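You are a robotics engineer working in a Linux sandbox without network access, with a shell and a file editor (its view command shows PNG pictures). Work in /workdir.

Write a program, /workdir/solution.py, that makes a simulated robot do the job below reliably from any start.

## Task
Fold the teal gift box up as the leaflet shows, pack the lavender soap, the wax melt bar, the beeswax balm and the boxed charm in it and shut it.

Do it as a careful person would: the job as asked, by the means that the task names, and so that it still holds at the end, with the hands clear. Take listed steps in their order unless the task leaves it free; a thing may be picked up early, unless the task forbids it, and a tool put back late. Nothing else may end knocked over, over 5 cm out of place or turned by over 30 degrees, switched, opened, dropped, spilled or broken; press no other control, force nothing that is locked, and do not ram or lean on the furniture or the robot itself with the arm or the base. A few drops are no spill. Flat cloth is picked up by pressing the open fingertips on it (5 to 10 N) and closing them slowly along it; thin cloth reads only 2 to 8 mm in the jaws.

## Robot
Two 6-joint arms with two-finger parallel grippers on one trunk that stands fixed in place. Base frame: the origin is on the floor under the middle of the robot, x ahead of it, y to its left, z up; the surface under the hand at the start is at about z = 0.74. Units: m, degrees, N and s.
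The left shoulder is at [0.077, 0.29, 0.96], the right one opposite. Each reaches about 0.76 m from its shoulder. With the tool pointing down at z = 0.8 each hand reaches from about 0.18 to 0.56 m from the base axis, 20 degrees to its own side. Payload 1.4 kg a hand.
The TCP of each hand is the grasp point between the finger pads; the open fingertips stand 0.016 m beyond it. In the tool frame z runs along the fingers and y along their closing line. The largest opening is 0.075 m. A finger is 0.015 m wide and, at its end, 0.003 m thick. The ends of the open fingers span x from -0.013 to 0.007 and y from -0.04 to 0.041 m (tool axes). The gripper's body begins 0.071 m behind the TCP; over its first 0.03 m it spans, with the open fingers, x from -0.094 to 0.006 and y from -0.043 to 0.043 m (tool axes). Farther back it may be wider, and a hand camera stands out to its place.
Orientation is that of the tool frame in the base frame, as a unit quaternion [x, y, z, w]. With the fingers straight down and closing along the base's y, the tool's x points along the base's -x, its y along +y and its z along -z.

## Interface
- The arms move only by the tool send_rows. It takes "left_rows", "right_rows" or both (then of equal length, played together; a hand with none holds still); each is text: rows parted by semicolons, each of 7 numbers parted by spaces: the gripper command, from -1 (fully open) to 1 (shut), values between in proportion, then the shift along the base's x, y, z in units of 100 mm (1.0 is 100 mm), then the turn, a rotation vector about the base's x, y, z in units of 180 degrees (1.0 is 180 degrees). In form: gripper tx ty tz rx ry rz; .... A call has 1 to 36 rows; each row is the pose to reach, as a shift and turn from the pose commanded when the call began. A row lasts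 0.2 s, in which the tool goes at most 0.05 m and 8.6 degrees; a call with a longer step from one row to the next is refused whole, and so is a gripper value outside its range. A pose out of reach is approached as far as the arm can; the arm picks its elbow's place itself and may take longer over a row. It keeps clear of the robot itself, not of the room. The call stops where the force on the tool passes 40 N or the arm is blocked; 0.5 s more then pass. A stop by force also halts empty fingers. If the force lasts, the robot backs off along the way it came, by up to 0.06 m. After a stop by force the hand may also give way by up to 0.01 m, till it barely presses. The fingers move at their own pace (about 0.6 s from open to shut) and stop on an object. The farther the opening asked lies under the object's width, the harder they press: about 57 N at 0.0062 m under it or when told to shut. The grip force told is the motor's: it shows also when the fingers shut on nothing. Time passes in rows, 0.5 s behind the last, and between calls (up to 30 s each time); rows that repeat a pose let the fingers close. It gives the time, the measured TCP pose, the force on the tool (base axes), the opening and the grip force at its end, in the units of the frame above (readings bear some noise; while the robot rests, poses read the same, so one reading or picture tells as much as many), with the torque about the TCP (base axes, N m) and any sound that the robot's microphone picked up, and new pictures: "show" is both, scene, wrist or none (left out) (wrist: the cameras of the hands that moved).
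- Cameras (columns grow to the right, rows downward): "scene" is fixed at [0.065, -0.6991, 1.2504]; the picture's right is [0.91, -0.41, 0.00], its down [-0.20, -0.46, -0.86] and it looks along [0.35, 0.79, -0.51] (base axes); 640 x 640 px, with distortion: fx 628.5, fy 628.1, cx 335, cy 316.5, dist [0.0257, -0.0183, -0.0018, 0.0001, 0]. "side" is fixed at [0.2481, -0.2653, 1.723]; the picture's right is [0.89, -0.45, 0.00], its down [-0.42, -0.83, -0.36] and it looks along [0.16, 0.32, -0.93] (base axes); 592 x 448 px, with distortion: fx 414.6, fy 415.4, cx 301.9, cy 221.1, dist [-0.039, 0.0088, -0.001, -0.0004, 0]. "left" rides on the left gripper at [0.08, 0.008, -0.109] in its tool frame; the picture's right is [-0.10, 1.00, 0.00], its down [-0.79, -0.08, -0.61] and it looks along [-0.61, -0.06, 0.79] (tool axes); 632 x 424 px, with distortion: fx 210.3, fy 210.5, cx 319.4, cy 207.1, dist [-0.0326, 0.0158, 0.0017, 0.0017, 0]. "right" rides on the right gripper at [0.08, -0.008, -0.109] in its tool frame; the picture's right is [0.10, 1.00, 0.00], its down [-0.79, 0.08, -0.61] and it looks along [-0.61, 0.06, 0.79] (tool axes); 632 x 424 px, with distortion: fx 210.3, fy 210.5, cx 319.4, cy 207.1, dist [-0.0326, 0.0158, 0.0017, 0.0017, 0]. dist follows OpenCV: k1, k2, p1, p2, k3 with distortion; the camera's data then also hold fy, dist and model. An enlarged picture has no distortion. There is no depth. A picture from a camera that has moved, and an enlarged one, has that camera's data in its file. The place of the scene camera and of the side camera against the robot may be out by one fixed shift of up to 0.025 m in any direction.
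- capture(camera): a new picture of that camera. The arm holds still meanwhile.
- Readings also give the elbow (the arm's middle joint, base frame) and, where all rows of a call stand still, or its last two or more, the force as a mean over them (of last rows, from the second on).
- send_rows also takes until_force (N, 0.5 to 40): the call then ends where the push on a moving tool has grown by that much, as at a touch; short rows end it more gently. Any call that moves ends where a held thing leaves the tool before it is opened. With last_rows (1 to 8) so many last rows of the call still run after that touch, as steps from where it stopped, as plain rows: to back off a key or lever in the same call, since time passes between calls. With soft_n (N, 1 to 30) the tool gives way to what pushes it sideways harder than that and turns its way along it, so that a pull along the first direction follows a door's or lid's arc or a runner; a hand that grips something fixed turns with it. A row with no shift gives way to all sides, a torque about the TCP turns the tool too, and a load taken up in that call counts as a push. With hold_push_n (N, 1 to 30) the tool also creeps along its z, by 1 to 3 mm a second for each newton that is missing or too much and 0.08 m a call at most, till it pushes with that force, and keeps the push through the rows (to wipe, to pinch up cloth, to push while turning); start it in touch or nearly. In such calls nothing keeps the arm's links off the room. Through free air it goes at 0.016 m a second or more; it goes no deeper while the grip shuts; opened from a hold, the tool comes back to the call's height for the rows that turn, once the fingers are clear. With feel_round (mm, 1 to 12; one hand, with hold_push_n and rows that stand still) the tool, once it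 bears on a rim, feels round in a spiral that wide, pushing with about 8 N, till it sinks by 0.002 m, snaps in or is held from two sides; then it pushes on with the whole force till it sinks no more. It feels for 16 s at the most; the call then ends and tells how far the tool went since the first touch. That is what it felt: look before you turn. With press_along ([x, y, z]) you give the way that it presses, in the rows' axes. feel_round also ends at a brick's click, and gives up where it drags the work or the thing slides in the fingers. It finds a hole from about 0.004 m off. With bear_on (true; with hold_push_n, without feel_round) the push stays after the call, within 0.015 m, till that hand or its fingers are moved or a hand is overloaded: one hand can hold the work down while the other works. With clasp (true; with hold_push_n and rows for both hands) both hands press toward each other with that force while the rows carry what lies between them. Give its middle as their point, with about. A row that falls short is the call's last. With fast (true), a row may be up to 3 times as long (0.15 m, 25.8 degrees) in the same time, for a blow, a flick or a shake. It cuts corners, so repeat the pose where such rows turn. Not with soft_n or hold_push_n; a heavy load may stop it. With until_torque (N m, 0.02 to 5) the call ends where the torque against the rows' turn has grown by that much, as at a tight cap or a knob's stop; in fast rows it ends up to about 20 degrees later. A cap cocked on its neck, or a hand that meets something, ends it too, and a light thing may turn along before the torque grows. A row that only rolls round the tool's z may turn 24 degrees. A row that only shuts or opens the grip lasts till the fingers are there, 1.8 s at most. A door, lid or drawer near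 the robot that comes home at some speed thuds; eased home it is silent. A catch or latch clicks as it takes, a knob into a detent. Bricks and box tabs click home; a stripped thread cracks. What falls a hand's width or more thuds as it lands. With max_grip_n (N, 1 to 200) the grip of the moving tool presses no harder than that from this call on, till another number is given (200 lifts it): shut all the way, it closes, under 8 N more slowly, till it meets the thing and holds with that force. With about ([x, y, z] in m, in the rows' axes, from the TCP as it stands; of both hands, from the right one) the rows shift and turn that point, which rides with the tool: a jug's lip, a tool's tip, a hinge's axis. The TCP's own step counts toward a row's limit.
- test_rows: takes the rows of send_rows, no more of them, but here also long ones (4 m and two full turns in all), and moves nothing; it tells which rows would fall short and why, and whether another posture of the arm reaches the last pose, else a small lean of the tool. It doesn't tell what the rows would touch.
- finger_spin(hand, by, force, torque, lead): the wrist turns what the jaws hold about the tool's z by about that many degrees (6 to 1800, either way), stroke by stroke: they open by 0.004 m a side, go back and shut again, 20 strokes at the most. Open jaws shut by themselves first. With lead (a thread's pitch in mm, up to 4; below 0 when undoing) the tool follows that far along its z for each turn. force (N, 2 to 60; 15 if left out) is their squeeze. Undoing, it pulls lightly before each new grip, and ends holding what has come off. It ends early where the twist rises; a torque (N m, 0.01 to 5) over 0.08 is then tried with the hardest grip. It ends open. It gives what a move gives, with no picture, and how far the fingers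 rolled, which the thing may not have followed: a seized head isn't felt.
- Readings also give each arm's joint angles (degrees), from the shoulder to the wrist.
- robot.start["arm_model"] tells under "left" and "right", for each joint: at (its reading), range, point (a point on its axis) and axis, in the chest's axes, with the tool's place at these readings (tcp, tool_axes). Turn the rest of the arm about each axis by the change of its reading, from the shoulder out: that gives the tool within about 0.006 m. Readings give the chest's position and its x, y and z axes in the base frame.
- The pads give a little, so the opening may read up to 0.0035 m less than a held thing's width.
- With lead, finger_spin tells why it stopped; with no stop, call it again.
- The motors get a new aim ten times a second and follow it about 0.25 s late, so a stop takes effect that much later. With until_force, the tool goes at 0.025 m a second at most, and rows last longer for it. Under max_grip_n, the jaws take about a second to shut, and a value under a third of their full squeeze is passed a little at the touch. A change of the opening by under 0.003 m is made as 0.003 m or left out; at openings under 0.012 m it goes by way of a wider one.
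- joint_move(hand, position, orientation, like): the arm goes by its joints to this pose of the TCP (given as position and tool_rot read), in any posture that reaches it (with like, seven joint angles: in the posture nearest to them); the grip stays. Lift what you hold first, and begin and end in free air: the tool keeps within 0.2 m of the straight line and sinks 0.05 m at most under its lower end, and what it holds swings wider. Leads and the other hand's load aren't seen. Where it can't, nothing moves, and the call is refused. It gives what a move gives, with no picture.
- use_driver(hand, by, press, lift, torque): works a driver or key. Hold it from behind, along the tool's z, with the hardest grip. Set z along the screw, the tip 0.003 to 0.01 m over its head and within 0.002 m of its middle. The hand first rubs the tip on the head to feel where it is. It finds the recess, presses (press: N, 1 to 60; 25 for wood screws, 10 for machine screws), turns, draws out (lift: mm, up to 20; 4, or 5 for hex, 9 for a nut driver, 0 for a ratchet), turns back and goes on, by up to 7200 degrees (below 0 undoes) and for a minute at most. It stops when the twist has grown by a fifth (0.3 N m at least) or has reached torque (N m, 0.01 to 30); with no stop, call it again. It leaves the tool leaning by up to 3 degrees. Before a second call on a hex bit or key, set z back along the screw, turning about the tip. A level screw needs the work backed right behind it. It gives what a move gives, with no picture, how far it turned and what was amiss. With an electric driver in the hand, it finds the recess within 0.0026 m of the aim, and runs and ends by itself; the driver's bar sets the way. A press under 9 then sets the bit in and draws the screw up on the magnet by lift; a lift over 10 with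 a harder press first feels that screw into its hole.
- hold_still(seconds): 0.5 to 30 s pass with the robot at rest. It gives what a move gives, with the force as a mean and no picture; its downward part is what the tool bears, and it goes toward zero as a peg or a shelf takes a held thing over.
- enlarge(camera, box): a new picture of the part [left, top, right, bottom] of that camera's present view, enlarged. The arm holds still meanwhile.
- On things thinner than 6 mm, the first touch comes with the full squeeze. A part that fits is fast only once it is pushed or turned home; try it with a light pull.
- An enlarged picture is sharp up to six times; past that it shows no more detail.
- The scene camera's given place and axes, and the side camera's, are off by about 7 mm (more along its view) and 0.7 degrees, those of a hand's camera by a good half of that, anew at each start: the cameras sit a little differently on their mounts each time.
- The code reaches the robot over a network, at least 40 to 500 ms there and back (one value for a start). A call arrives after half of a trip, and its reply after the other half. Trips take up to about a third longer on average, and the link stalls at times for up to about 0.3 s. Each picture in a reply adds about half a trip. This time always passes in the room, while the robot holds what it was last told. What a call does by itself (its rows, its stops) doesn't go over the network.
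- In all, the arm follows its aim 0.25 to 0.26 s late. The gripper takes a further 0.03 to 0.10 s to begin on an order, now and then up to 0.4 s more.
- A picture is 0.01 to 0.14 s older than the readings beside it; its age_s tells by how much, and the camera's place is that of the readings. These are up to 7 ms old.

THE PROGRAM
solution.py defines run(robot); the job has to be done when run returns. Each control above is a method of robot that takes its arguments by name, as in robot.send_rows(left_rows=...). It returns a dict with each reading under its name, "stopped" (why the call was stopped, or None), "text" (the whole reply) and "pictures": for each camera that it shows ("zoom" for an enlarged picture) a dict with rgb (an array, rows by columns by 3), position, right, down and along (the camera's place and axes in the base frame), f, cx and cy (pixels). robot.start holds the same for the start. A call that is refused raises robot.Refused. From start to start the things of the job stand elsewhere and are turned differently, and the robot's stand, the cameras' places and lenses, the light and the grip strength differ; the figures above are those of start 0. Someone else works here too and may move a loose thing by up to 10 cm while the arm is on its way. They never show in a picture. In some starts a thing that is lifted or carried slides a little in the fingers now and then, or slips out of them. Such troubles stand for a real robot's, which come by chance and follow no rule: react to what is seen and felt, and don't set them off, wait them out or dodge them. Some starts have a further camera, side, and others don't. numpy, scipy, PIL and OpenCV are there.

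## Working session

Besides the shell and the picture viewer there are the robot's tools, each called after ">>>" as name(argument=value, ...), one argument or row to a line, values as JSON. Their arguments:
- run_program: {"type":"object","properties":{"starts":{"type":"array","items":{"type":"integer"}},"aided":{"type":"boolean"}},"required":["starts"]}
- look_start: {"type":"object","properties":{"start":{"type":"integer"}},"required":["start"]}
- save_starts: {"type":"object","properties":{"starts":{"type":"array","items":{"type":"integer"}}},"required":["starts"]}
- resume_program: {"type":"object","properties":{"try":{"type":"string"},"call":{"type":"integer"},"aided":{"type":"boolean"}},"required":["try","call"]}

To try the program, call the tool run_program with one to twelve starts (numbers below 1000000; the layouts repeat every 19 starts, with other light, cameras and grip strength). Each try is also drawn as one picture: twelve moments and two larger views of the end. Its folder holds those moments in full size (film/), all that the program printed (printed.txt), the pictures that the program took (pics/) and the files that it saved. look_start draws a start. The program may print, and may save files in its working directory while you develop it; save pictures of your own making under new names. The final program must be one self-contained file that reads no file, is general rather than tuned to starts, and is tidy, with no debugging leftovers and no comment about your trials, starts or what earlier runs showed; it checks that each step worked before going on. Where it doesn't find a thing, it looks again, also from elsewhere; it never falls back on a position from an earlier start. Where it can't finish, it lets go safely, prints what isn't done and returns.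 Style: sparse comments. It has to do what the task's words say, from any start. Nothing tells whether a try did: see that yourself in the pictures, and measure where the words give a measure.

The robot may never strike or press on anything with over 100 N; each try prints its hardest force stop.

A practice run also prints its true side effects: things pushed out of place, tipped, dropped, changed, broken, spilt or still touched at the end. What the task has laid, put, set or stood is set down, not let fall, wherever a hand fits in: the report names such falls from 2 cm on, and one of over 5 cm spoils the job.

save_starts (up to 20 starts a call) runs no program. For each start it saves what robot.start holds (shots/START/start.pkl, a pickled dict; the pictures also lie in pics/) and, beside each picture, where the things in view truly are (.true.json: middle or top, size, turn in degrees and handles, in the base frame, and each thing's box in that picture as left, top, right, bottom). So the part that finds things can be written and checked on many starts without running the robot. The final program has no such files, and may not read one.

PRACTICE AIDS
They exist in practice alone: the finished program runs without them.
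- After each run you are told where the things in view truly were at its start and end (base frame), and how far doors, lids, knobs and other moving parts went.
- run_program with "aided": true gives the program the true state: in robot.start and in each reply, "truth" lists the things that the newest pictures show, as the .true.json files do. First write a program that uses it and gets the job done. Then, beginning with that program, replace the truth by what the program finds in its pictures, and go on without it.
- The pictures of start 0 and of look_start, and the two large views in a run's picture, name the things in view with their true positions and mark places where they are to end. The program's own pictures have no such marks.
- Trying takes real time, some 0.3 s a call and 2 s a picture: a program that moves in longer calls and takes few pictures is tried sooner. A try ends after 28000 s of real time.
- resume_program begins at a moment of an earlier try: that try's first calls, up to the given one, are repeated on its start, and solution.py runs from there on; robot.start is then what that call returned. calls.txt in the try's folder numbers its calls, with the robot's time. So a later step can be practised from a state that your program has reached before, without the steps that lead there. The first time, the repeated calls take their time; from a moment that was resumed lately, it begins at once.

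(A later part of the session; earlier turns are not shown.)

```bash
cd /workdir; ls; ls dev; wc -l dev/p*.py dev/x_dev.py; cat dev/bx.sh; cat dev/e16.py
```

```text
dev
pics
runs
shots
solution.py
start0
a1.py
a2.py
a3.py
a4.py
a5.py
a6.py
base0.py
bx.sh
c1.py
c2.py
c3.py
cal.pkl
e1.py
e10.py
e11.py
e12.py
e13.py
e14.py
e15.py
e16.py
e2.py
e3.py
e4.py
e5.py
e6.py
e7.py
e8.py
e9.py
fake.py
geo0.py
geo1.py
h1.py
h2.py
i1.py
i2.py
i3.py
i4.py
i5.py
i6.py
i7.py
i8.py
kin0.py
lg.py
m.py
model0.py
mont.py
old_twist.py
p1_geom.py
p2_arm.py
p3_body.py
p4_box.py
p5_rig.py
p6_see.py
p7_fold.py
p8_items.py
p9_job.py
r1.py
r2.py
t1.py
t2.py
t3.py
t4.py
t5.py
t6.py
t7.py
v0.py
v1.py
v2.py
v3.py
v4.py
v5.py
v6.py
x_cal.py
x_dev.py
x_fold.py
x_rig.py
   81 dev/p1_geom.py
  119 dev/p2_arm.py
   32 dev/p3_body.py
   82 dev/p4_box.py
  213 dev/p5_rig.py
  343 dev/p6_see.py
  490 dev/p7_fold.py
  284 dev/p8_items.py
  262 dev/p9_job.py
   62 dev/x_dev.py
 1968 total
cd /workdir; python3 - "$1" <<'P'
import sys,os
parts=[open('dev/%s.py'%f).read() for f in ('p1_geom','p2_arm','p3_body','p4_box','p5_rig','p6_see','p7_fold','p8_items','p9_job','x_dev',sys.argv[1]) if os.path.exists('dev/%s.py'%f)]
s='\n'.join(parts); compile(s,'s','exec'); open('solution.py','w').write(s)
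P
def run(robot):
    import sys
    sys.stdout=open('out.txt','w',buffering=1)
    try: run_steps(Dev(robot))
    finally: sys.stdout=sys.__stdout__
```

```bash
cd /workdir/dev; cat p1_geom.py p2_arm.py p3_body.py
```

```text
import copy
import heapq
import itertools
from collections import namedtuple

import cv2
import numpy as np
from scipy.spatial.transform import Rotation

SIDES = ('left', 'right')
SIGN = {'left': 1, 'right': -1}
TABLE = 0.74
CARD = 0.0028
MM = 0.001


def turn(vector):
    return cv2.Rodrigues(np.asarray(vector, float))[0]


def turn_vector(R):
    return Rotation.from_matrix(R).as_rotvec()


def frame(p=(0, 0, 0), R=None):
    T = np.eye(4)
    T[:3, 3] = p
    if R is not None:
        T[:3, :3] = R
    return T


def rx(deg):
    return turn([np.radians(deg), 0, 0])


def ry(deg):
    return turn([0, np.radians(deg), 0])


def rz(deg):
    return turn([0, 0, np.radians(deg)])


def about(point, R):
    return frame(point - R @ point, R)


def carry(T, points):
    return np.asarray(points, float) @ T[:3, :3].T + T[:3, 3]


def invert(T):
    return frame(-T[:3, :3].T @ T[:3, 3], T[:3, :3].T)


def gap(A, B):
    """The shift and turn, in base axes, that lead from pose A to pose B."""
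    return np.r_[B[:3, 3] - A[:3, 3], turn_vector(B[:3, :3] @ A[:3, :3].T)]


def nudged(T, step):
    return frame(T[:3, 3] + step[:3], turn(step[3:]) @ T[:3, :3])


def squared(R):
    u, _, vt = np.linalg.svd(R)
    return u @ vt


def unit(v):
    v = np.asarray(v, float)
    return v / (np.linalg.norm(v, axis=-1, keepdims=True) + 1e-12)


def wrap(angle, period=360):
    return (angle + period / 2) % period - period / 2


DOWN = np.diag([-1.0, 1.0, -1.0])


DOWN = np.diag([-1.0, 1.0, -1.0])


def camera_pose(picture):
    return frame(picture['position'], squared(np.stack([picture['right'], picture['down'], picture['along']], 1)))


class Arm:
    """Kinematics of one arm. Its true pose differs from the readings by joint offsets and a shift."""
    FRICTION = np.radians([0.3, 1.15, 0.75, 0.6, 0.6, 0.6])
    STIFFNESS = np.array([80.0, 80.0, 80.0, 10.0, 10.0, 10.0])
    JOINTS = [0, 1, 3, 4, 5, 6]

    def __init__(self, side, start):
        model = start['arm_model'][side]
        chest = np.round(start['chest position'], 3)
        self.side = side
        self.at = np.radians(model['at'])[self.JOINTS]
        self.limits = np.radians(model['range'])[self.JOINTS]
        self.points = np.array(model['point'])[self.JOINTS] + chest
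        self.axes = unit(np.array(model['axis'])[self.JOINTS])
        self.home = frame(np.array(model['tcp']) + chest, squared(np.array(model['tool_axes']).T))
        self.offset, self.local, self.shift = np.zeros(6), np.zeros(6), np.zeros(3)
        self.read(start)
        self.width = self.opening
        self.slacken()
        self.told_mount = invert(self.fk(self.q)) @ camera_pose(start['pictures'][side])
        self.mount = self.told_mount.copy()

    def chain(self, q):
        R, t = np.eye(3), np.zeros(3)
        points, axes = np.empty((6, 3)), np.empty((6, 3))
        for j, (p, a) in enumerate(zip(self.points, self.axes)):
            points[j], axes[j] = R @ p + t, R @ a
            R = R @ turn(a * (q[j] - self.at[j]))
            t = points[j] - R @ p
        return frame(t, R) @ self.home, points, axes

    def fk(self, q):
        return self.chain(q)[0]

    def jacobian(self, q):
        T, points, axes = self.chain(q)
        return T, np.vstack([np.cross(axes, T[:3, 3] - points).T, axes.T])

    def ik(self, target, q):
        q = q.copy()
        for _ in range(40):
            T, J = self.jacobian(q)
            error = gap(T, target)
            if np.abs(error).max() < 2e-5:
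                return q
            step = np.linalg.solve(J.T @ J + 1e-5 * np.eye(6), J.T @ error)
            q += step * min(1.0, 0.4 / np.abs(step).max())
        return None

    def read(self, reply):
        q = np.radians(reply[self.side + '_joint angles'])[self.JOINTS]
        T, J = self.jacobian(q)
        J = J[:3]
        self.q = q + J.T @ np.linalg.solve(J @ J.T + 0.04 * np.eye(3), reply[self.side + '_position'] - T[:3, 3])
        self.opening = reply[self.side + '_opening']
        self.force = np.array(reply[self.side + '_wrist_force'])

    def read_camera(self, picture):
        q = self.ik(camera_pose(picture) @ invert(self.told_mount), self.q)
        self.q = self.q if q is None else q

    def pose(self, q=None):
        return frame(self.shift) @ self.fk((self.q if q is None else q) + self.offset + self.local)

    def solve(self, target, seed):
        """The joint readings at which the tool truly is at the target, or None."""
        slack = self.offset + self.local
        q = self.ik(frame(-self.shift) @ target, seed + slack)
        return q - slack if q is not None and self.margin(q - slack) > 0 else None

    def margin(self, q):
        """Degrees left to the joint limits, or to the stretch of the elbow at which the readings lose track."""
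        bend = q[2] - np.radians(14.5)
        longer = self.shift[:2] @ [np.cos(q[0]), -SIGN[self.side] * np.sin(q[0])] / 0.5186
        true_bend = 2 * np.arccos(np.clip(np.cos(bend / 2) + longer, -1, 1))
        elbow = min(min(bend, true_bend) - np.radians(12), 4 * (np.radians(15) - abs(bend - true_bend)))
        return np.degrees(min((q - self.limits[:, 0]).min(), (self.limits[:, 1] - q).min(), elbow)) - 2

    def seed(self, target):
        reach = heading(target[:3, 3] - self.points[0])
        roll = wrap(heading(-target[:3, 0]) - reach)
        return np.radians([-SIGN[self.side] * reach, 50, 70, 45, 90, SIGN[self.side] * np.clip(roll, -110, 110)])

    def slacken(self):
        self.goal, self.order, self.sent = self.q.copy(), self.q.copy(), self.fk(self.q)
        self.drag, self.push = np.zeros(6), np.zeros(3)
        self.adrift = False

    def aim(self):
        return Aim(self.pose(self.goal), self.width, self.push)

    def head_for(self, q, opening, force):
        """The joint order that brings the readings to q against friction and the force."""
        self.drag = np.clip(self.drag + (q - self.goal) / np.radians(0.15), -1, 1)
        self.goal, self.width, self.push = q, opening, force
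        return self.pushing(q, force) + self.drag * self.FRICTION, opening

    def pushing(self, q, force):
        return q + self.jacobian(q)[1][:3].T @ force / self.STIFFNESS

    def give(self, way):
        """Metres that the tool yields for each newton along this way."""
        return ((way @ self.jacobian(self.q)[1][:3]) ** 2 / self.STIFFNESS).sum()

    def rows(self, steps):
        start, rows = self.sent, []
        for self.order, opening in steps:
            self.sent = self.fk(self.order)
            d = gap(start, self.sent)
            rows.append([np.clip(1 - 2 * opening / OPEN, -1, 1), *d[:3] * 10, *d[3:] / np.pi])
        return ';'.join(' '.join(f'{x:.5f}' for x in row) for row in rows)

# Balls (x, y, z, radius) that cover a hand and one of its fingers, in tool axes.
SHELL = MM * np.array([
    [-20, 24, -88, 24], [-20, -24, -88, 24], [-66, 24, -88, 24], [-66, -24, -88, 24], [-85, 0, -110, 18],
    [-44, 0, -120, 33], [-44, 0, -155, 33], [-44, 0, -190, 33], [87, 0, -118, 25], [50, 0, -125, 14],
    [15, 0, -130, 14]])
FINGER = MM * np.array([
    [-2, 2, 9, 7], [-6, 4, -10, 12], [-12, 6, -34, 17], [-8, 9, -60, 16], [-40, 9, -56, 17], [-75, 9, -66, 16]])


def body(arm, q, opening, as_read=False):
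    """Balls that cover the forearm and hand; the fingers' come last."""
    T, p, axes = arm.chain(q if as_read else q + arm.offset + arm.local)
    finger = FINGER + [0, opening / 2, 0, 0]
    hand = np.vstack([SHELL, finger, finger * [1, -1, 1, 1]])
    hand[:, :3] = carry(T, hand[:, :3])
    out = unit((p[4] - p[5]) @ axes[4] * axes[4])
    forearm = [[*(p[2] + (p[3] - p[2]) * s), 0.045] for s in (0, 0.25, 0.5, 0.75, 1)]
    balls = np.vstack([forearm, [*(p[4] + 0.022 * out), 0.04], [*(p[3] + 0.04 * out), 0.035], hand])
    return balls if as_read else balls + [*arm.shift, 0]


def apart(a, b):
    return (np.linalg.norm(a[:, None, :3] - b[None, :, :3], axis=2) - a[:, 3:] - b[:, 3]).min(initial=1.0)


def off_trunk(balls):
    return (np.hypot(np.maximum(balls[:, 0] - 0.17, 0), np.maximum(balls[:, 2] - 0.868, 0)) - balls[:, 3]).min()


def off_table(balls):
    return (balls[:, 2] - balls[:, 3]).min() - TABLE
```

```bash
cd /workdir/dev; cat p4_box.py p5_rig.py
```

```text
X, Y, Z = np.eye(3)


def mirrored(outline):
    return [(x, -y) for x, y in outline[::-1]]


def whole(half):
    return half + mirrored(half)


def blank_panels():
    """Name: parent, a point on the crease, outward direction, outline, holes; in mm, x toward the lid."""
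    slot = [(-72.7, 32), (-72.7, 69), (-68, 69), (-68, 32)]
    panels = {
        'base': (None, (0, 0), X, whole([(76.5, 91.5), (-76.5, 91.5)]), slot, mirrored(slot)),
        'front wall': ('base', (-76.5, 0), -X, whole([(-76.5, 93.5), (-123, 93.5)])),
        'wall top': ('front wall', (-121.6, 0), -X, whole([(-121.6, 89.5), (-128.5, 89.5)])),
        'inner wall': ('wall top', (-128.5, 0), -X,
                       whole([(-128.5, 89), (-173, 86.7), (-173, 68), (-176, 66.5), (-176, 34.5), (-173, 33)])),
        'back wall': ('base', (76.5, 0), X, whole([(123.5, 92.5), (76.5, 92.5)])),
        'lid': ('back wall', (121.5, 0), X, whole([(268, 88.3), (121.5, 88.3)])),
        'lid flap': ('lid', (264.5, 0), X, whole([(305, 71), (264.5, 83.5)]))}
    paired = {
        'side': ('base', (0, 91.5), Y, [(74.5, 91.5), (74.5, 137.3), (-74.5, 137.3), (-74.5, 91.5)]),
        'front ear': ('side', (-73.2, 91.5), -X,
                      [(-73.2, 95.5), (-73.2, 135.5), (-112.5, 135.5), (-133, 125.5), (-133, 95.5)]),
        'back ear': ('side', (73.2, 91.5), X, [(127, 95.5), (127, 125.5), (107, 135.5), (73.2, 135.5), (73.2, 95.5)]),
        'lid wing': ('lid', (195, 87), Y, [(260.5, 87), (247, 125), (171, 125), (155.5, 117), (143, 108.5),
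                                           (135.5, 101), (131, 94), (130, 87)])}
    for side, sign in SIGN.items():
        for name, (parent, (x, y), out, outline) in paired.items():
            panels[f'{side} {name}'] = (f'{side} side' if parent == 'side' else parent, (x, y * sign),
                                        out * [1, sign, 1], outline if sign > 0 else mirrored(outline))
    return panels


class Panel:
    def __init__(self, parent, crease, out, *contours):
        self.parent, self.out, self.axis = parent, out, np.cross(out, Z)
        self.crease = np.r_[MM * np.array(crease), CARD / 2]
        self.contours = [np.c_[MM * np.array(contour), np.full(len(contour), CARD / 2)] for contour in contours]
        outline = self.contours[0]
        self.length = ((outline - self.crease) @ out).max()
        self.rim = np.vstack([np.linspace(a, b, 2 + int(np.linalg.norm(b - a) / 0.012))[1:]
                              for a, b in zip(outline, np.roll(outline, -1, 0))])
        self.stencil = np.zeros((640, 1280), np.uint8)
        cv2.fillPoly(self.stencil, [np.int32(np.round(2 * np.array(contour) + [640, 320])) for contour in contours], 1)

    def covers(self, points):
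        cells = np.clip(np.round(points[:, :2] * 2000 + [640, 320]), 0, [1279, 639]).astype(int)
        return self.stencil[cells[:, 1], cells[:, 0]] > 0


PANELS = {name: Panel(*spec) for name, spec in blank_panels().items()}


class Box:
    def __init__(self, pose, angles=None):
        self.pose = pose
        self.angles = dict.fromkeys(PANELS, 0.0) | (angles or {})

    def bent(self, angles):
        return Box(self.pose, self.angles | angles)

    def frames(self):
        frames = {None: self.pose}
        for name, panel in PANELS.items():
            frames[name] = frames[panel.parent] @ about(panel.crease, turn(panel.axis * np.radians(self.angles[name])))
        return frames

    def balls(self, without=()):
        frames = self.frames()
        points = np.vstack([carry(frames[name], panel.rim) for name, panel in PANELS.items() if name not in without])
        return np.c_[points, np.full(len(points), CARD / 2)]

    def at(self, x, y, z=0):
        return carry(self.pose, MM * np.array([x, y, z]))

    def way(self, direction):
        return self.pose[:3, :3] @ direction

OPEN = 0.075
Aim = namedtuple('Aim', 'pose opening force')


class Trouble(Exception):
    pass


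def other(hand):
    return SIDES[hand == 'left']


def heading(v):
    return np.degrees(np.arctan2(v[1], v[0]))


def attitude(yaw, lean=(0, 0, 0)):
    """Fingers down with their wide edge toward yaw; then the hand leans over by the vector lean (degrees)."""
    return turn(np.radians(np.cross(Z, lean))) @ rz(yaw) @ DOWN


def fingertip(R, opening, finger):
    """The lowest point of a rounded fingertip, in tool axes."""
    down = unit([-R[2, 0], 0, max(-R[2, 2], 0.2)])
    return np.array([0.0005 + 0.003 * np.clip(down[0] / 0.14, -1, 1), finger * (opening / 2 + 0.0005), 0.0135]) \
        + 0.0025 * down


def tip_at(point, R, opening=0.0, finger=0, force=(0, 0, 0)):
    return Aim(frame(point - R @ fingertip(R, opening, finger), R), opening, np.array(force, float))


def tip_of(aim, finger=0):
    return carry(aim.pose, fingertip(aim.pose[:3, :3], aim.opening, finger))


def tool_at(pose, opening=OPEN, force=(0, 0, 0)):
    return Aim(pose, opening, np.array(force, float))


class Rig:
    """Moves the two arms, with feed-forward for their friction and for the push that is asked for."""

    def __init__(self, robot):
        self.robot = robot
        self.arms = {hand: Arm(hand, robot.start) for hand in SIDES}
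        self.box = None
        self.things = {}
        self.clicks = 0

    def call(self, name, **arguments):
        reply = getattr(self.robot, name)(**arguments)
        self.clicks += str(reply.get('heard', '')).count('click')
        if 'left_position' in reply:
            for arm in self.arms.values():
                arm.read(reply)
        return reply

    def send(self, steps, **options):
        """Plays, for each hand, a list of (joint order, opening)."""
        rows = {hand: [] for hand in steps}
        last = {hand: self.arms[hand].order for hand in steps}
        for step in zip(*steps.values()):
            gaps = [gap(self.arms[hand].fk(last[hand]), self.arms[hand].fk(q)) for hand, (q, _) in zip(steps, step)]
            parts = 1 + int(max(max(np.linalg.norm(d[:3]) / 0.045, np.linalg.norm(d[3:]) / 0.14) for d in gaps))
            for hand, (q, opening) in zip(steps, step):
                rows[hand] += [(between, opening) for between in np.linspace(last[hand], q, parts + 1)[1:]]
                last[hand] = q
        for first in range(0, len(next(iter(rows.values()))), 36):
            texts = {hand + '_rows': self.arms[hand].rows(rows[hand][first:first + 36]) for hand in rows}
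            reply = self.call('send_rows', **texts, **options)
            if reply['stopped']:
                for arm in self.arms.values():
                    arm.slacken()
                raise Trouble(reply['stopped'])
            for hand in rows:
                self.arms[hand].adrift |= f'{hand} hand out of reach' in reply['text']
            if any(self.arms[hand].adrift for hand in rows):
                raise Trouble('a hand fell short')

    def resync(self, hand):
        """Rows are relative, so after one that fell short the command is set afresh."""
        arm = self.arms[hand]
        like = np.insert(np.degrees(arm.order), 2, 0.0)
        self.call('joint_move', hand=hand, position=arm.sent[:3, 3].tolist(),
                  orientation=Rotation.from_matrix(arm.sent[:3, :3]).as_quat().tolist(), like=like.tolist())
        arm.adrift = False

    def move(self, paths, step=0.03, hold=0):
        """Takes each hand in straight lines through its aims."""
        last = {hand: self.arms[hand].aim() for hand in paths}
        fine = {hand: [] for hand in paths}
        for aims in zip(*paths.values()):
            gaps = [gap(last[hand].pose, aim.pose) for hand, aim in zip(paths, aims)]
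            parts = max(max(np.linalg.norm(d[:3]) / step, np.linalg.norm(d[3:]) / 0.1,
                            np.linalg.norm(aim.force - last[hand].force) / 3 - 0.99, 0.1)
                        for hand, d, aim in zip(paths, gaps, aims))
            for hand, d, aim in zip(paths, gaps, aims):
                a, last[hand] = last[hand], aim
                fine[hand] += [Aim(nudged(a.pose, d * s), a.opening + s * (aim.opening - a.opening),
                                   a.force + s * (aim.force - a.force))
                               for s in np.linspace(0, 1, 1 + int(np.ceil(parts)))[1:]]
        joints = {hand: self.joints(hand, fine[hand], self.arms[hand].goal) for hand in paths}
        if None in joints.values():
            raise Trouble('a hand cannot reach there')
        steps = {hand: [self.arms[hand].head_for(q, aim.opening, aim.force) for q, aim in zip(joints[hand], fine[hand])]
                 for hand in paths}
        self.send({hand: rows + rows[-1:] * hold for hand, rows in steps.items()})

    def settle(self, hand, tries=2):
        """Trims away what friction leaves between the goal and the readings."""
        arm = self.arms[hand]
        for _ in range(tries):
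            error = gap(arm.fk(arm.q), arm.fk(arm.goal))
            if np.linalg.norm(error[:3]) < 0.0008 and np.linalg.norm(error[3:]) < 0.02:
                return
            way = np.clip((arm.goal - arm.q) / np.radians(0.12), -1, 1)
            over = np.clip((arm.order - arm.q) * way, 0.8 * arm.FRICTION, 1.8 * arm.FRICTION)
            order = np.where(np.abs(way) < 1, arm.order + (arm.goal - arm.q) / 2, arm.goal + way * over)
            arm.drag = np.clip((order - arm.goal) / arm.FRICTION, -1, 1)
            self.send({hand: [(order, arm.width)] * 3})

    def grip(self, hand, opening, squeeze=None):
        arm = self.arms[hand]
        arm.width = opening
        self.send({hand: [(arm.order, opening)]}, **({'max_grip_n': squeeze} if squeeze else {}))

    def rise(self, hand, height):
        """Eases off where the hand is, then lifts it."""
        arm = self.arms[hand]
        here = arm.pose()
        for back in (0, 0.5, 1):
            above = frame(height * (Z + back * unit((arm.points[0] - here[:3, 3]) * [1, 1, 0]))) @ here
            if self.joints(hand, [tool_at(above)], arm.q):
                break
        self.move({hand: [tool_at(pose, arm.width) for pose in (here, above)]}, hold=2)

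    def tip(self, hand, finger=0):
        return tip_of(tool_at(self.arms[hand].pose(), self.arms[hand].opening), finger)

    def obstacles(self, box=None, without=None):
        box = box or self.box
        things = [[*pose[:2, 3], TABLE - 0.005, 0.035] for name, pose in self.things.items() if name != without]
        return np.vstack([np.reshape(things, (-1, 4))] + ([box.balls()] if box else []))

    def room(self, hand, q, opening, obstacles):
        balls, as_read = (body(self.arms[hand], q, opening, k) for k in (False, True))
        return min(off_trunk(balls), off_trunk(as_read), off_table(balls), apart(balls, obstacles))

    def joints(self, hand, aims, q=None):
        """Joint readings along these aims, or None if one is out of reach."""
        arm, found = self.arms[hand], []
        for aim in aims:
            q = arm.solve(aim.pose, arm.seed(aim.pose) if q is None else q)
            if q is None:
                return None
            found.append(q)
        return found

    def travel(self, hand, aim, hold=0):
        """Goes to the aim through free air, round the box and the other arm."""
        arm, partner = self.arms[hand], self.arms[other(hand)]
        arm.local = np.zeros(6)
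        ends = self.joints(hand, [aim])
        if ends is None:
            raise Trouble(f'the {hand} hand cannot reach there')
        if arm.adrift:
            self.resync(hand)
        start, end = arm.goal, ends[0]
        obstacles = np.vstack([self.obstacles()] + [body(partner, partner.q, partner.opening),
                                                    body(partner, partner.order, partner.opening, True)])
        opening = max(arm.opening, aim.opening)
        need = min(0.025, *(self.room(hand, q, opening, obstacles) - 0.002 for q in (start, end)))

        def free(a, b):
            between = np.linspace(a, b, 3 + int(np.abs(b - a).max() / 0.06))[1:-1]
            return all(self.room(hand, q, opening, obstacles) > need for q in between)

        def lifted(q, shift):
            pose = arm.pose(q)
            return arm.solve(frame(pose[:3, 3] + shift, pose[:3, :3]), q)

        out = Y * SIGN[hand]
        shifts = [0.04 * Z, 0.09 * Z, 0.06 * (Z + out), 0.1 * Z + 0.14 * out, 0.14 * Z - 0.05 * X, 0.05 * (Z + X)]
        stops = [q for q in (lifted(q, shift) for q in (start, end) for shift in shifts) if q is not None]
        stops += self.joints(hand, [rest_aim(hand)])
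        route = shortest([start, end] + stops, free)
        if route is None:
            raise Trouble(f'the {hand} hand finds no way')
        rows = [arm.head_for(q, aim.opening, np.zeros(3)) for a, b in zip(route, route[1:])
                for q in np.linspace(a, b, 2 + int(np.abs(b - a).max() / 0.13))[1:]]
        self.send({hand: rows + rows[-1:] * hold})


def rest_aim(hand):
    return tool_at(frame([0.33, 0.3 * SIGN[hand], 0.93], DOWN))


def shortest(stops, free):
    """The shortest chain of free joint moves from stops[0] to stops[1]."""
    queue, done = [(0.0, [0])], set()
    while queue:
        cost, chain = heapq.heappop(queue)
        here = chain[-1]
        if here in done or len(chain) > 1 and not free(stops[chain[-2]], stops[here]):
            continue
        if here == 1:
            return [stops[k] for k in chain]
        done.add(here)
        for k in set(range(len(stops))) - done:
            heapq.heappush(queue, (cost + np.abs(stops[k] - stops[here]).max() + 0.05, chain + [k]))
    return None
```

```bash
cd /workdir/dev; cat p6_see.py
```

```text
class View:
    """A picture and the pose of its camera (x right, y down, z along)."""

    def __init__(self, picture, pose, blockers=()):
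        self.pose = pose
        self.focal = np.array([picture['f'], picture.get('fy', picture['f'])])
        self.centre = np.array([picture['cx'], picture['cy']])
        self.dist = picture.get('dist', np.zeros(5))
        self.rgb = np.float32(picture['rgb'])
        self.blockers = np.reshape(blockers, (-1, 4))
        red, green, _ = cv2.split(self.rgb)
        self.teal = (green - red) / (green + red + 16)
        self.card = cv2.GaussianBlur(self.teal, (0, 0), 1.5) > 0.16
        dark = np.float32((self.rgb.max(-1) < 70) & ~self.card)
        self.arms = cv2.dilate(cv2.erode(dark, np.ones((7, 7))), np.ones((13, 13)))

    def project(self, points):
        local = carry(invert(self.pose), points)
        xy = local[..., :2] / np.maximum(local[..., 2:], 1e-3)
        r2 = np.minimum((xy ** 2).sum(-1, keepdims=True), 6)
        k1, k2, p1, p2 = self.dist[:4]
        return self.centre + self.focal * (xy * (1 + k1 * r2 + k2 * r2 ** 2 + 2 * xy @ [[p2], [p1]]) + r2 * [p2, p1])

    def sample(self, image, pixels, extend=True):
        border = cv2.BORDER_REPLICATE if extend else cv2.BORDER_CONSTANT
        return cv2.remap(image, np.float32(pixels), None, cv2.INTER_LINEAR, borderMode=border)

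    def verdicts(self):
        """Per pixel: 1 for card, -1 for anything else that is light, 0 for the dark of the arms."""
        return cv2.GaussianBlur(np.float32(np.where(self.card, 1, -1.0 * (self.rgb.max(-1) > 70))), (0, 0), 2)

    def shows(self, points):
        """Whether these points lie in the picture, with no arm before them."""
        pixels = self.project(points)
        seen = ((pixels > 3) & (pixels < np.array(self.teal.shape[::-1]) - 4)).all(-1)
        seen &= self.sample(self.arms, pixels[None])[0] < 0.5
        rays, balls = points - self.pose[:3, 3], self.blockers[:, :3] - self.pose[:3, 3]
        along = np.clip(unit(rays) @ balls.T, 0, np.linalg.norm(rays, axis=-1, keepdims=True))
        miss = (balls ** 2).sum(1) - 2 * along * (unit(rays) @ balls.T) + along ** 2
        return seen & (miss > self.blockers[:, 3] ** 2).all(-1)


def panel_edges():
    """Points along all outlines: panel number, place, outward direction, and whether the card is cut there."""
    found = []
    for number, panel in enumerate(PANELS.values()):
        for hole, corners in enumerate(panel.contours):
            sense = np.sign(cv2.contourArea(np.float32(corners[:, :2]), True)) * (-1 if hole else 1)
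            for a, b in zip(corners, np.roll(corners, -1, 0)):
                out, count = np.cross(unit(b - a), Z) * sense, int(np.linalg.norm(b - a) / 0.0045)
                found += [[number, *(a + (b - a) * (k + 0.5) / count), *out] for k in range(count)]
    found = np.array(found)
    beyond = found[:, 1:4] + 0.001 * found[:, 4:]
    return found[:, 0].astype(int), found[:, 1:4], found[:, 4:], ~np.any([p.covers(beyond) for p in PANELS.values()], 0)


OWNER, EDGE, OUTWARD, CUT = panel_edges()
NAMES = list(PANELS)


def hinges_of(name):
    return [] if name == 'base' else [name] + hinges_of(PANELS[name].parent)


MOVES = np.array([[hinge in hinges_of(name) for hinge in NAMES] for name in NAMES])


def card_depth(frames, eye, points):
    """How far along each ray, as a share of the way to its point, the nearest card lies."""
    nearest = np.full(len(points), np.inf)
    for name, panel in PANELS.items():
        back = invert(frames[name])
        start, rays = carry(back, eye), (points - eye) @ back[:3, :3].T
        share = (CARD / 2 - start[2]) / (rays[:, 2] + 1e-12)
        hit = (share > 0) & panel.covers(start + share[:, None] * rays)
        nearest[hit] = np.minimum(nearest[hit], share[hit])
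    return nearest


Marks = namedtuple('Marks', 'owner point across pixel normal stripe cut')


def expected_marks(view, box):
    """Edges that the view should show: steps from teal to other things, and pale cut edges between teal faces."""
    frames, eye = box.frames(), view.pose[:3, 3]
    poses = np.array([frames[name] for name in NAMES])[OWNER]
    points = np.einsum('nij,nj->ni', poses[:, :3, :3], EDGE) + poses[:, :3, 3]
    planes = np.array([invert(frames[name])[2] for name in NAMES]) - [0, 0, 0, CARD / 2]
    edge_on = planes[np.abs(planes @ [*eye, 1]) < 0.016]
    keep = np.flatnonzero(view.shows(points) & (np.abs(points @ edge_on[:, :3].T + edge_on[:, 3]) > 0.003).all(1))
    points, faces = points[keep], poses[keep, :3, 2]
    outward = np.einsum('nij,nj->ni', poses[keep, :3, :3], OUTWARD[keep])
    rays = points - eye
    across = unit(np.cross(rays, np.cross(faces, outward)))
    across *= np.sign((across * outward).sum(1, keepdims=True))
    near_face = -CARD / 2 * np.sign((faces * rays).sum(1)) * (faces * across).sum(1)
    pixel = view.project(points)
    normal = (view.project(points + MM * across) - pixel) / MM
    along = unit(view.project(points + MM * np.cross(faces, outward)) - pixel)
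    normal -= along * (normal * along).sum(1, keepdims=True)
    scale = np.linalg.norm(normal, axis=1) + 1e-9
    probes = [points + across * offset[:, None] for offset in
              (0 * scale, np.abs(near_face) + 2.5 / scale, np.abs(near_face) + 4.5 / scale, near_face - 2.5 / scale)]
    here, outside, further, inside = card_depth(frames, eye, np.vstack(probes)).reshape(4, -1)
    hidden = 1 - 0.006 / np.linalg.norm(rays, axis=1)
    width = -2 * near_face * scale
    stripe = np.isfinite(outside)
    good = (np.minimum(here, outside) > hidden) & np.isfinite(inside) \
        & np.where(stripe, CUT[keep] & (width > 1.6), np.isinf(further))
    points += across * np.where(stripe | ~CUT[keep], 0, near_face)[:, None]
    marks = OWNER[keep], points, across / scale[:, None], view.project(points), unit(normal), stripe * width, CUT[keep]
    return Marks(*(field[good] for field in marks))


def responses(view, marks, reach):
    """How well each mark fits at each half-pixel offset along its normal."""
    pad = 8
    offsets = np.arange(-2 * (reach + pad), 2 * (reach + pad) + 1) / 2
    lines = marks.pixel[:, None] + offsets[:, None] * marks.normal[:, None]
    along = marks.normal[:, None, ::-1] * [1, -1]
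    teal = np.mean([view.sample(view.teal, lines + k * along) for k in (-1.5, 0, 1.5)], 0)
    teal = np.clip(teal / max(0.08, 0.6 * np.percentile(teal, 80)), 0, 1)
    columns = np.arange(2 * pad, len(offsets) - 2 * pad)
    span = np.minimum(np.round(marks.stripe + 3), 2 * pad).astype(int)[:, None]
    before, after = (np.take_along_axis(teal, columns + k * span, 1) for k in (-1, 1))
    middle = (teal[:, columns - 1] + teal[:, columns] + teal[:, columns + 1]) / 3
    step = (before + teal[:, columns - 1] - after - teal[:, columns + 1]) / 2
    return offsets[columns], np.where(marks.stripe[:, None] > 0, np.minimum(before, after) - middle, step)


def support(view, box, reach=2):
    """The number of marks that the picture bears out, and the number expected."""
    marks = expected_marks(view, box)
    if not len(marks.owner):
        return 0.0, 0
    return np.clip(responses(view, marks, reach)[1].max(1) / 0.5, 0, 1).sum(), len(marks.owner)


def merit(view, box):
    found, expected = support(view, box)
    return found - 0.45 * expected


ARM_SPREAD = np.r_[np.radians([0.8, 0.8, 0.8, 3, 3, 3]), 0.004, 0.004, 0.004]
POSTURE_SPREAD = np.radians([0.1, 0.1, 0.12, 0.3, 0.3, 0.3])
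PLACE, KEPT, ANGLES, POSTURE = slice(0, 3), slice(0, 21), slice(21, 36), slice(36, 42)
ARM_ERRORS = {'left': slice(3, 12), 'right': slice(12, 21)}


class Fit:
    """One step of a Kalman filter over the box's place and the arms' errors, with the folds' angles fitted alongside."""

    def __init__(self, view, arm, box, covariance, doubt):
        self.view, self.arm, self.prior, self.doubt = copy.copy(view), arm, box, doubt
        loose = [doubt.get(name, 4 if box.angles[name] else 0.5) for name in NAMES]
        self.covariance = np.diag(np.r_[np.zeros(KEPT.stop), np.radians(loose), POSTURE_SPREAD] ** 2)
        self.covariance[KEPT, KEPT] = covariance
        self.state = np.zeros(POSTURE.stop)
        self.update()

    def update(self):
        arm, state = self.arm, self.state
        errors = state[ARM_ERRORS[arm.side]]
        tool, self.jacobian = arm.jacobian(arm.q + arm.offset + errors[:6] + state[POSTURE])
        self.tool = frame(arm.shift + errors[6:]) @ tool
        self.view.pose = self.tool @ arm.mount
        changes = dict(zip(NAMES, np.degrees(state[ANGLES])))
        self.box = Box(nudged(self.prior.pose, np.r_[state[:2], 0, 0, 0, state[2]]),
                       {name: angle + changes[name] * (name in self.doubt or angle != 0)
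                        for name, angle in self.prior.angles.items()})

    def slopes(self, marks):
        """Pixels by which each mark moves with each part of the state."""
        frames = self.box.frames()
        creases = np.array([carry(frames[name], panel.crease) for name, panel in PANELS.items()])
        axes = np.array([frames[name][:3, :3] @ panel.axis for name, panel in PANELS.items()])
        pull = marks.across / (marks.across ** 2).sum(1, keepdims=True)
        joints = -np.c_[pull, np.cross(marks.point - self.tool[:3, 3], pull)] @ self.jacobian
        J = np.zeros((len(pull), POSTURE.stop))
        J[:, PLACE] = np.c_[pull[:, :2], np.cross(marks.point - self.box.pose[:3, 3], pull)[:, 2]]
        J[:, ANGLES] = MOVES[marks.owner] * (np.cross(marks.point[:, None] - creases, pull[:, None]) * axes).sum(2)
        J[:, ARM_ERRORS[self.arm.side]] = np.c_[joints, -pull]
        J[:, POSTURE] = joints
        return J

    def improve(self, reaches):
        precision = self.precision = np.linalg.inv(self.covariance)
        for reach in reaches:
            marks = expected_marks(self.view, self.box)
            if not len(marks.owner):
                return
            offsets, fits = responses(self.view, marks, reach)
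            peak = (fits * np.exp(-(offsets / reach) ** 2)).argmax(1)
            near = np.maximum(fits - 0.15, 0) ** 2 * (np.abs(offsets - offsets[peak, None]) <= 1.5) + 1e-9
            miss = near @ offsets / near.sum(1)
            weight = (fits[np.arange(len(peak)), peak] > 0.3) * np.where(marks.cut, 1, 0.25) / (0.5 + reach / 3) ** 2
            J, step = self.slopes(marks), np.zeros(POSTURE.stop)
            for _ in range(5):
                w = weight / (1 + ((miss - J @ step) / (reach / 4)) ** 2)
                self.precision = J.T @ (J * w[:, None]) + precision
                step = np.linalg.solve(self.precision, J.T @ (w * miss) - precision @ self.state)
            self.state += step
            self.update()

    @property
    def merit(self):
        return merit(self.view, self.box)

    def try_angles(self, name, angles):
        now = self.box.angles[name]
        angle = max(angles, key=lambda a: merit(self.view, self.box.bent({name: a})) - 0.01 * abs(a - now))
        self.prior = self.prior.bent({name: angle})
        self.state[ANGLES.start + NAMES.index(name)] = 0
        self.update()

    def trusted(self):
        found, expected = support(self.view, self.box)
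        return found > 30 and found > 0.68 * expected

    def spread(self, name):
        k = ANGLES.start + NAMES.index(name)
        return np.degrees(np.sqrt(np.linalg.inv(self.precision)[k, k]))


def locate(views, box, span, swing):
    """Searches for the place at which the box's outline best matches the teal in the views."""
    frames, back = box.frames(), invert(box.pose)
    poses = np.array([frames[name] for name in NAMES])[OWNER[::4]]
    inner, outer = (np.einsum('nij,nj->ni', poses[:, :3, :3], EDGE[::4] + k * OUTWARD[::4]) + poses[:, :3, 3]
                    for k in (-0.01, 0.014))
    probes = []
    for view in views:
        beyond = outer[np.isinf(card_depth(frames, view.pose[:3, 3], outer))]
        votes = np.r_[np.full(len(inner), len(beyond) / len(inner)), -np.ones(len(beyond))]
        probes.append((view, view.verdicts(), carry(back, np.vstack([inner, beyond])), votes))
    pose = box.pose
    for reach, step, sweep, angle_step in ((span, 0.016, swing, 8), (0.016, 0.004, 8, 2)):
        steps = np.arange(-reach, reach + MM, step)
        shifts = np.array([(x, y, 0) for x in steps for y in steps])
        found = []
        for angle in np.arange(-sweep, sweep + 1, angle_step):
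            turned = frame(pose[:3, 3], rz(angle) @ pose[:3, :3])
            scores = sum(view.sample(verdicts, view.project(carry(turned, points) + shifts[:, None]), False) @ votes
                         for view, verdicts, points, votes in probes)
            found.append((scores.max(), frame(shifts[scores.argmax()]) @ turned))
        pose = max(found, key=lambda entry: entry[0])[1]
    return Box(pose, box.angles)


class Watcher(Rig):
    """A rig that follows the box with its hand cameras."""

    def __init__(self, robot):
        super().__init__(robot)
        self.covariance = np.diag(np.r_[0.03, 0.03, 0.15, ARM_SPREAD, ARM_SPREAD] ** 2)
        # The shift makes up for what the joint offsets do to the fingertips in the middle of the table.
        for hand, arm in self.arms.items():
            mixing, part = np.eye(9), ARM_ERRORS[hand]
            middle = self.joints(hand, [tool_at(frame([0.38, 0.1 * SIGN[hand], 0.8], DOWN))])[0]
            mixing[6:, :6] = -arm.jacobian(middle)[1][:3]
            self.covariance[part, part] = mixing @ self.covariance[part, part] @ mixing.T

    def view(self, hand):
        picture = self.call('capture', camera=hand)['pictures'][hand]
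        self.arms[hand].read_camera(picture)
        pose = self.arms[hand].pose() @ self.arms[hand].mount
        balls = np.vstack([body(arm, arm.q, arm.opening) for arm in self.arms.values()])
        return View(picture, pose, balls[np.linalg.norm(balls[:, :3] - pose[:3, 3], axis=1) > balls[:, 3] + 0.03])

    def disturb(self, distance):
        self.covariance[PLACE, PLACE] += np.diag([distance, distance, 6 * distance]) ** 2

    def fitted(self, hand, view, box, unsure, afresh):
        covariance = self.covariance.copy()
        covariance[PLACE, PLACE] += afresh * np.diag([0.03, 0.03, 0.15]) ** 2
        fit = Fit(view, self.arms[hand], box, covariance, dict.fromkeys(unsure, 8))
        fit.improve((32, 24, 16, 10, 6, 4))
        for name, angles in unsure.items():
            fit.try_angles(name, angles)
        fit.improve((6, 4, 3, 3))
        return fit

    def look(self, hand, unsure=None, view=None):
        """Updates the box from this hand's camera; unsure gives the angles to be tried for some folds."""
        unsure, view = unsure or {}, view or self.view(hand)
        fit = self.fitted(hand, view, self.box, unsure, False)
        if not fit.trusted():
            fit = self.fitted(hand, view, locate([view], self.box, 0.12, 32), unsure, True)
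        if not fit.trusted():
            raise Trouble('the box is not seen where it should be')
        self.accept(fit)
        return fit

    def glance(self, hand, unsure=None, view=None):
        try:
            return self.look(hand, unsure, view)
        except Trouble:
            return None

    def find_blank(self):
        views = [self.view(hand) for hand in SIDES]
        guesses = [locate(views, Box(frame([0.42, 0, TABLE], rz(yaw))), 0.2, 48) for yaw in range(0, 360, 90)]
        fits = [[self.fitted(hand, view, guess, {}, True) for hand, view in zip(SIDES, views)] for guess in guesses]
        fit = max(max(fits, key=lambda pair: sum(fit.merit for fit in pair)), key=lambda fit: fit.merit)
        if not fit.trusted():
            raise Trouble('the flat box is not seen')
        self.accept(fit)

    def accept(self, fit):
        self.box, self.covariance = fit.box, np.linalg.inv(fit.precision)[KEPT, KEPT]
        for hand, arm in self.arms.items():
            errors = fit.state[ARM_ERRORS[hand]]
            arm.offset, arm.shift = arm.offset + errors[:6], arm.shift + errors[6:]
        fit.arm.local = fit.state[POSTURE]

    def find_fingertips(self, hand):
        """Trims the camera's place on the hand by where it shows the two fingertips."""
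        arm = self.arms[hand]
        view = View(self.call('enlarge', camera=hand, box=[225, 145, 415, 272])['pictures']['zoom'], arm.mount)
        bright = cv2.GaussianBlur(view.rgb.max(-1), (0, 0), 0.8)
        r, rows, misses = int(view.focal[0] * 0.075), [], []
        for finger in (-1, 1):
            point = np.array([0.0055, finger * (arm.opening / 2 + 0.003), 0.016])
            pixel = view.project(point)
            slopes = (view.project(point + 1e-4 * np.eye(3)) - pixel).T / 1e-4
            corner = np.maximum(pixel.astype(int) - r, 0)
            patch = bright[corner[1]:int(pixel[1] + 1.5 * r), corner[0]:int(pixel[0] + r)]
            dark, light = np.percentile(patch[-r // 3:], 5), np.median(patch[:r // 3])
            _, labels, stats, _ = cv2.connectedComponentsWithStats(np.uint8(patch < dark + 0.55 * (light - dark)))
            if light < dark + 25 or len(stats) < 2:
                return False
            spots, up = np.argwhere(labels == 1 + stats[1:, 4].argmax())[:, ::-1] + corner, unit(slopes[:, 0])
            heights = spots @ up
            apex = spots[heights > heights.max() - view.focal[0] * 0.004].mean(0)
            rows.append(-slopes)
            misses.append(apex + up * (heights.max() + 0.3 - apex @ up) - pixel)
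        J, miss = np.vstack(rows), np.concatenate(misses)
        shift = np.linalg.lstsq(J, miss, rcond=None)[0]
        if np.linalg.norm(shift) > 0.014 or np.abs(miss - J @ shift).max() > view.focal[0] * 0.005:
            return False
        arm.mount = frame(shift) @ arm.mount
        return True
```

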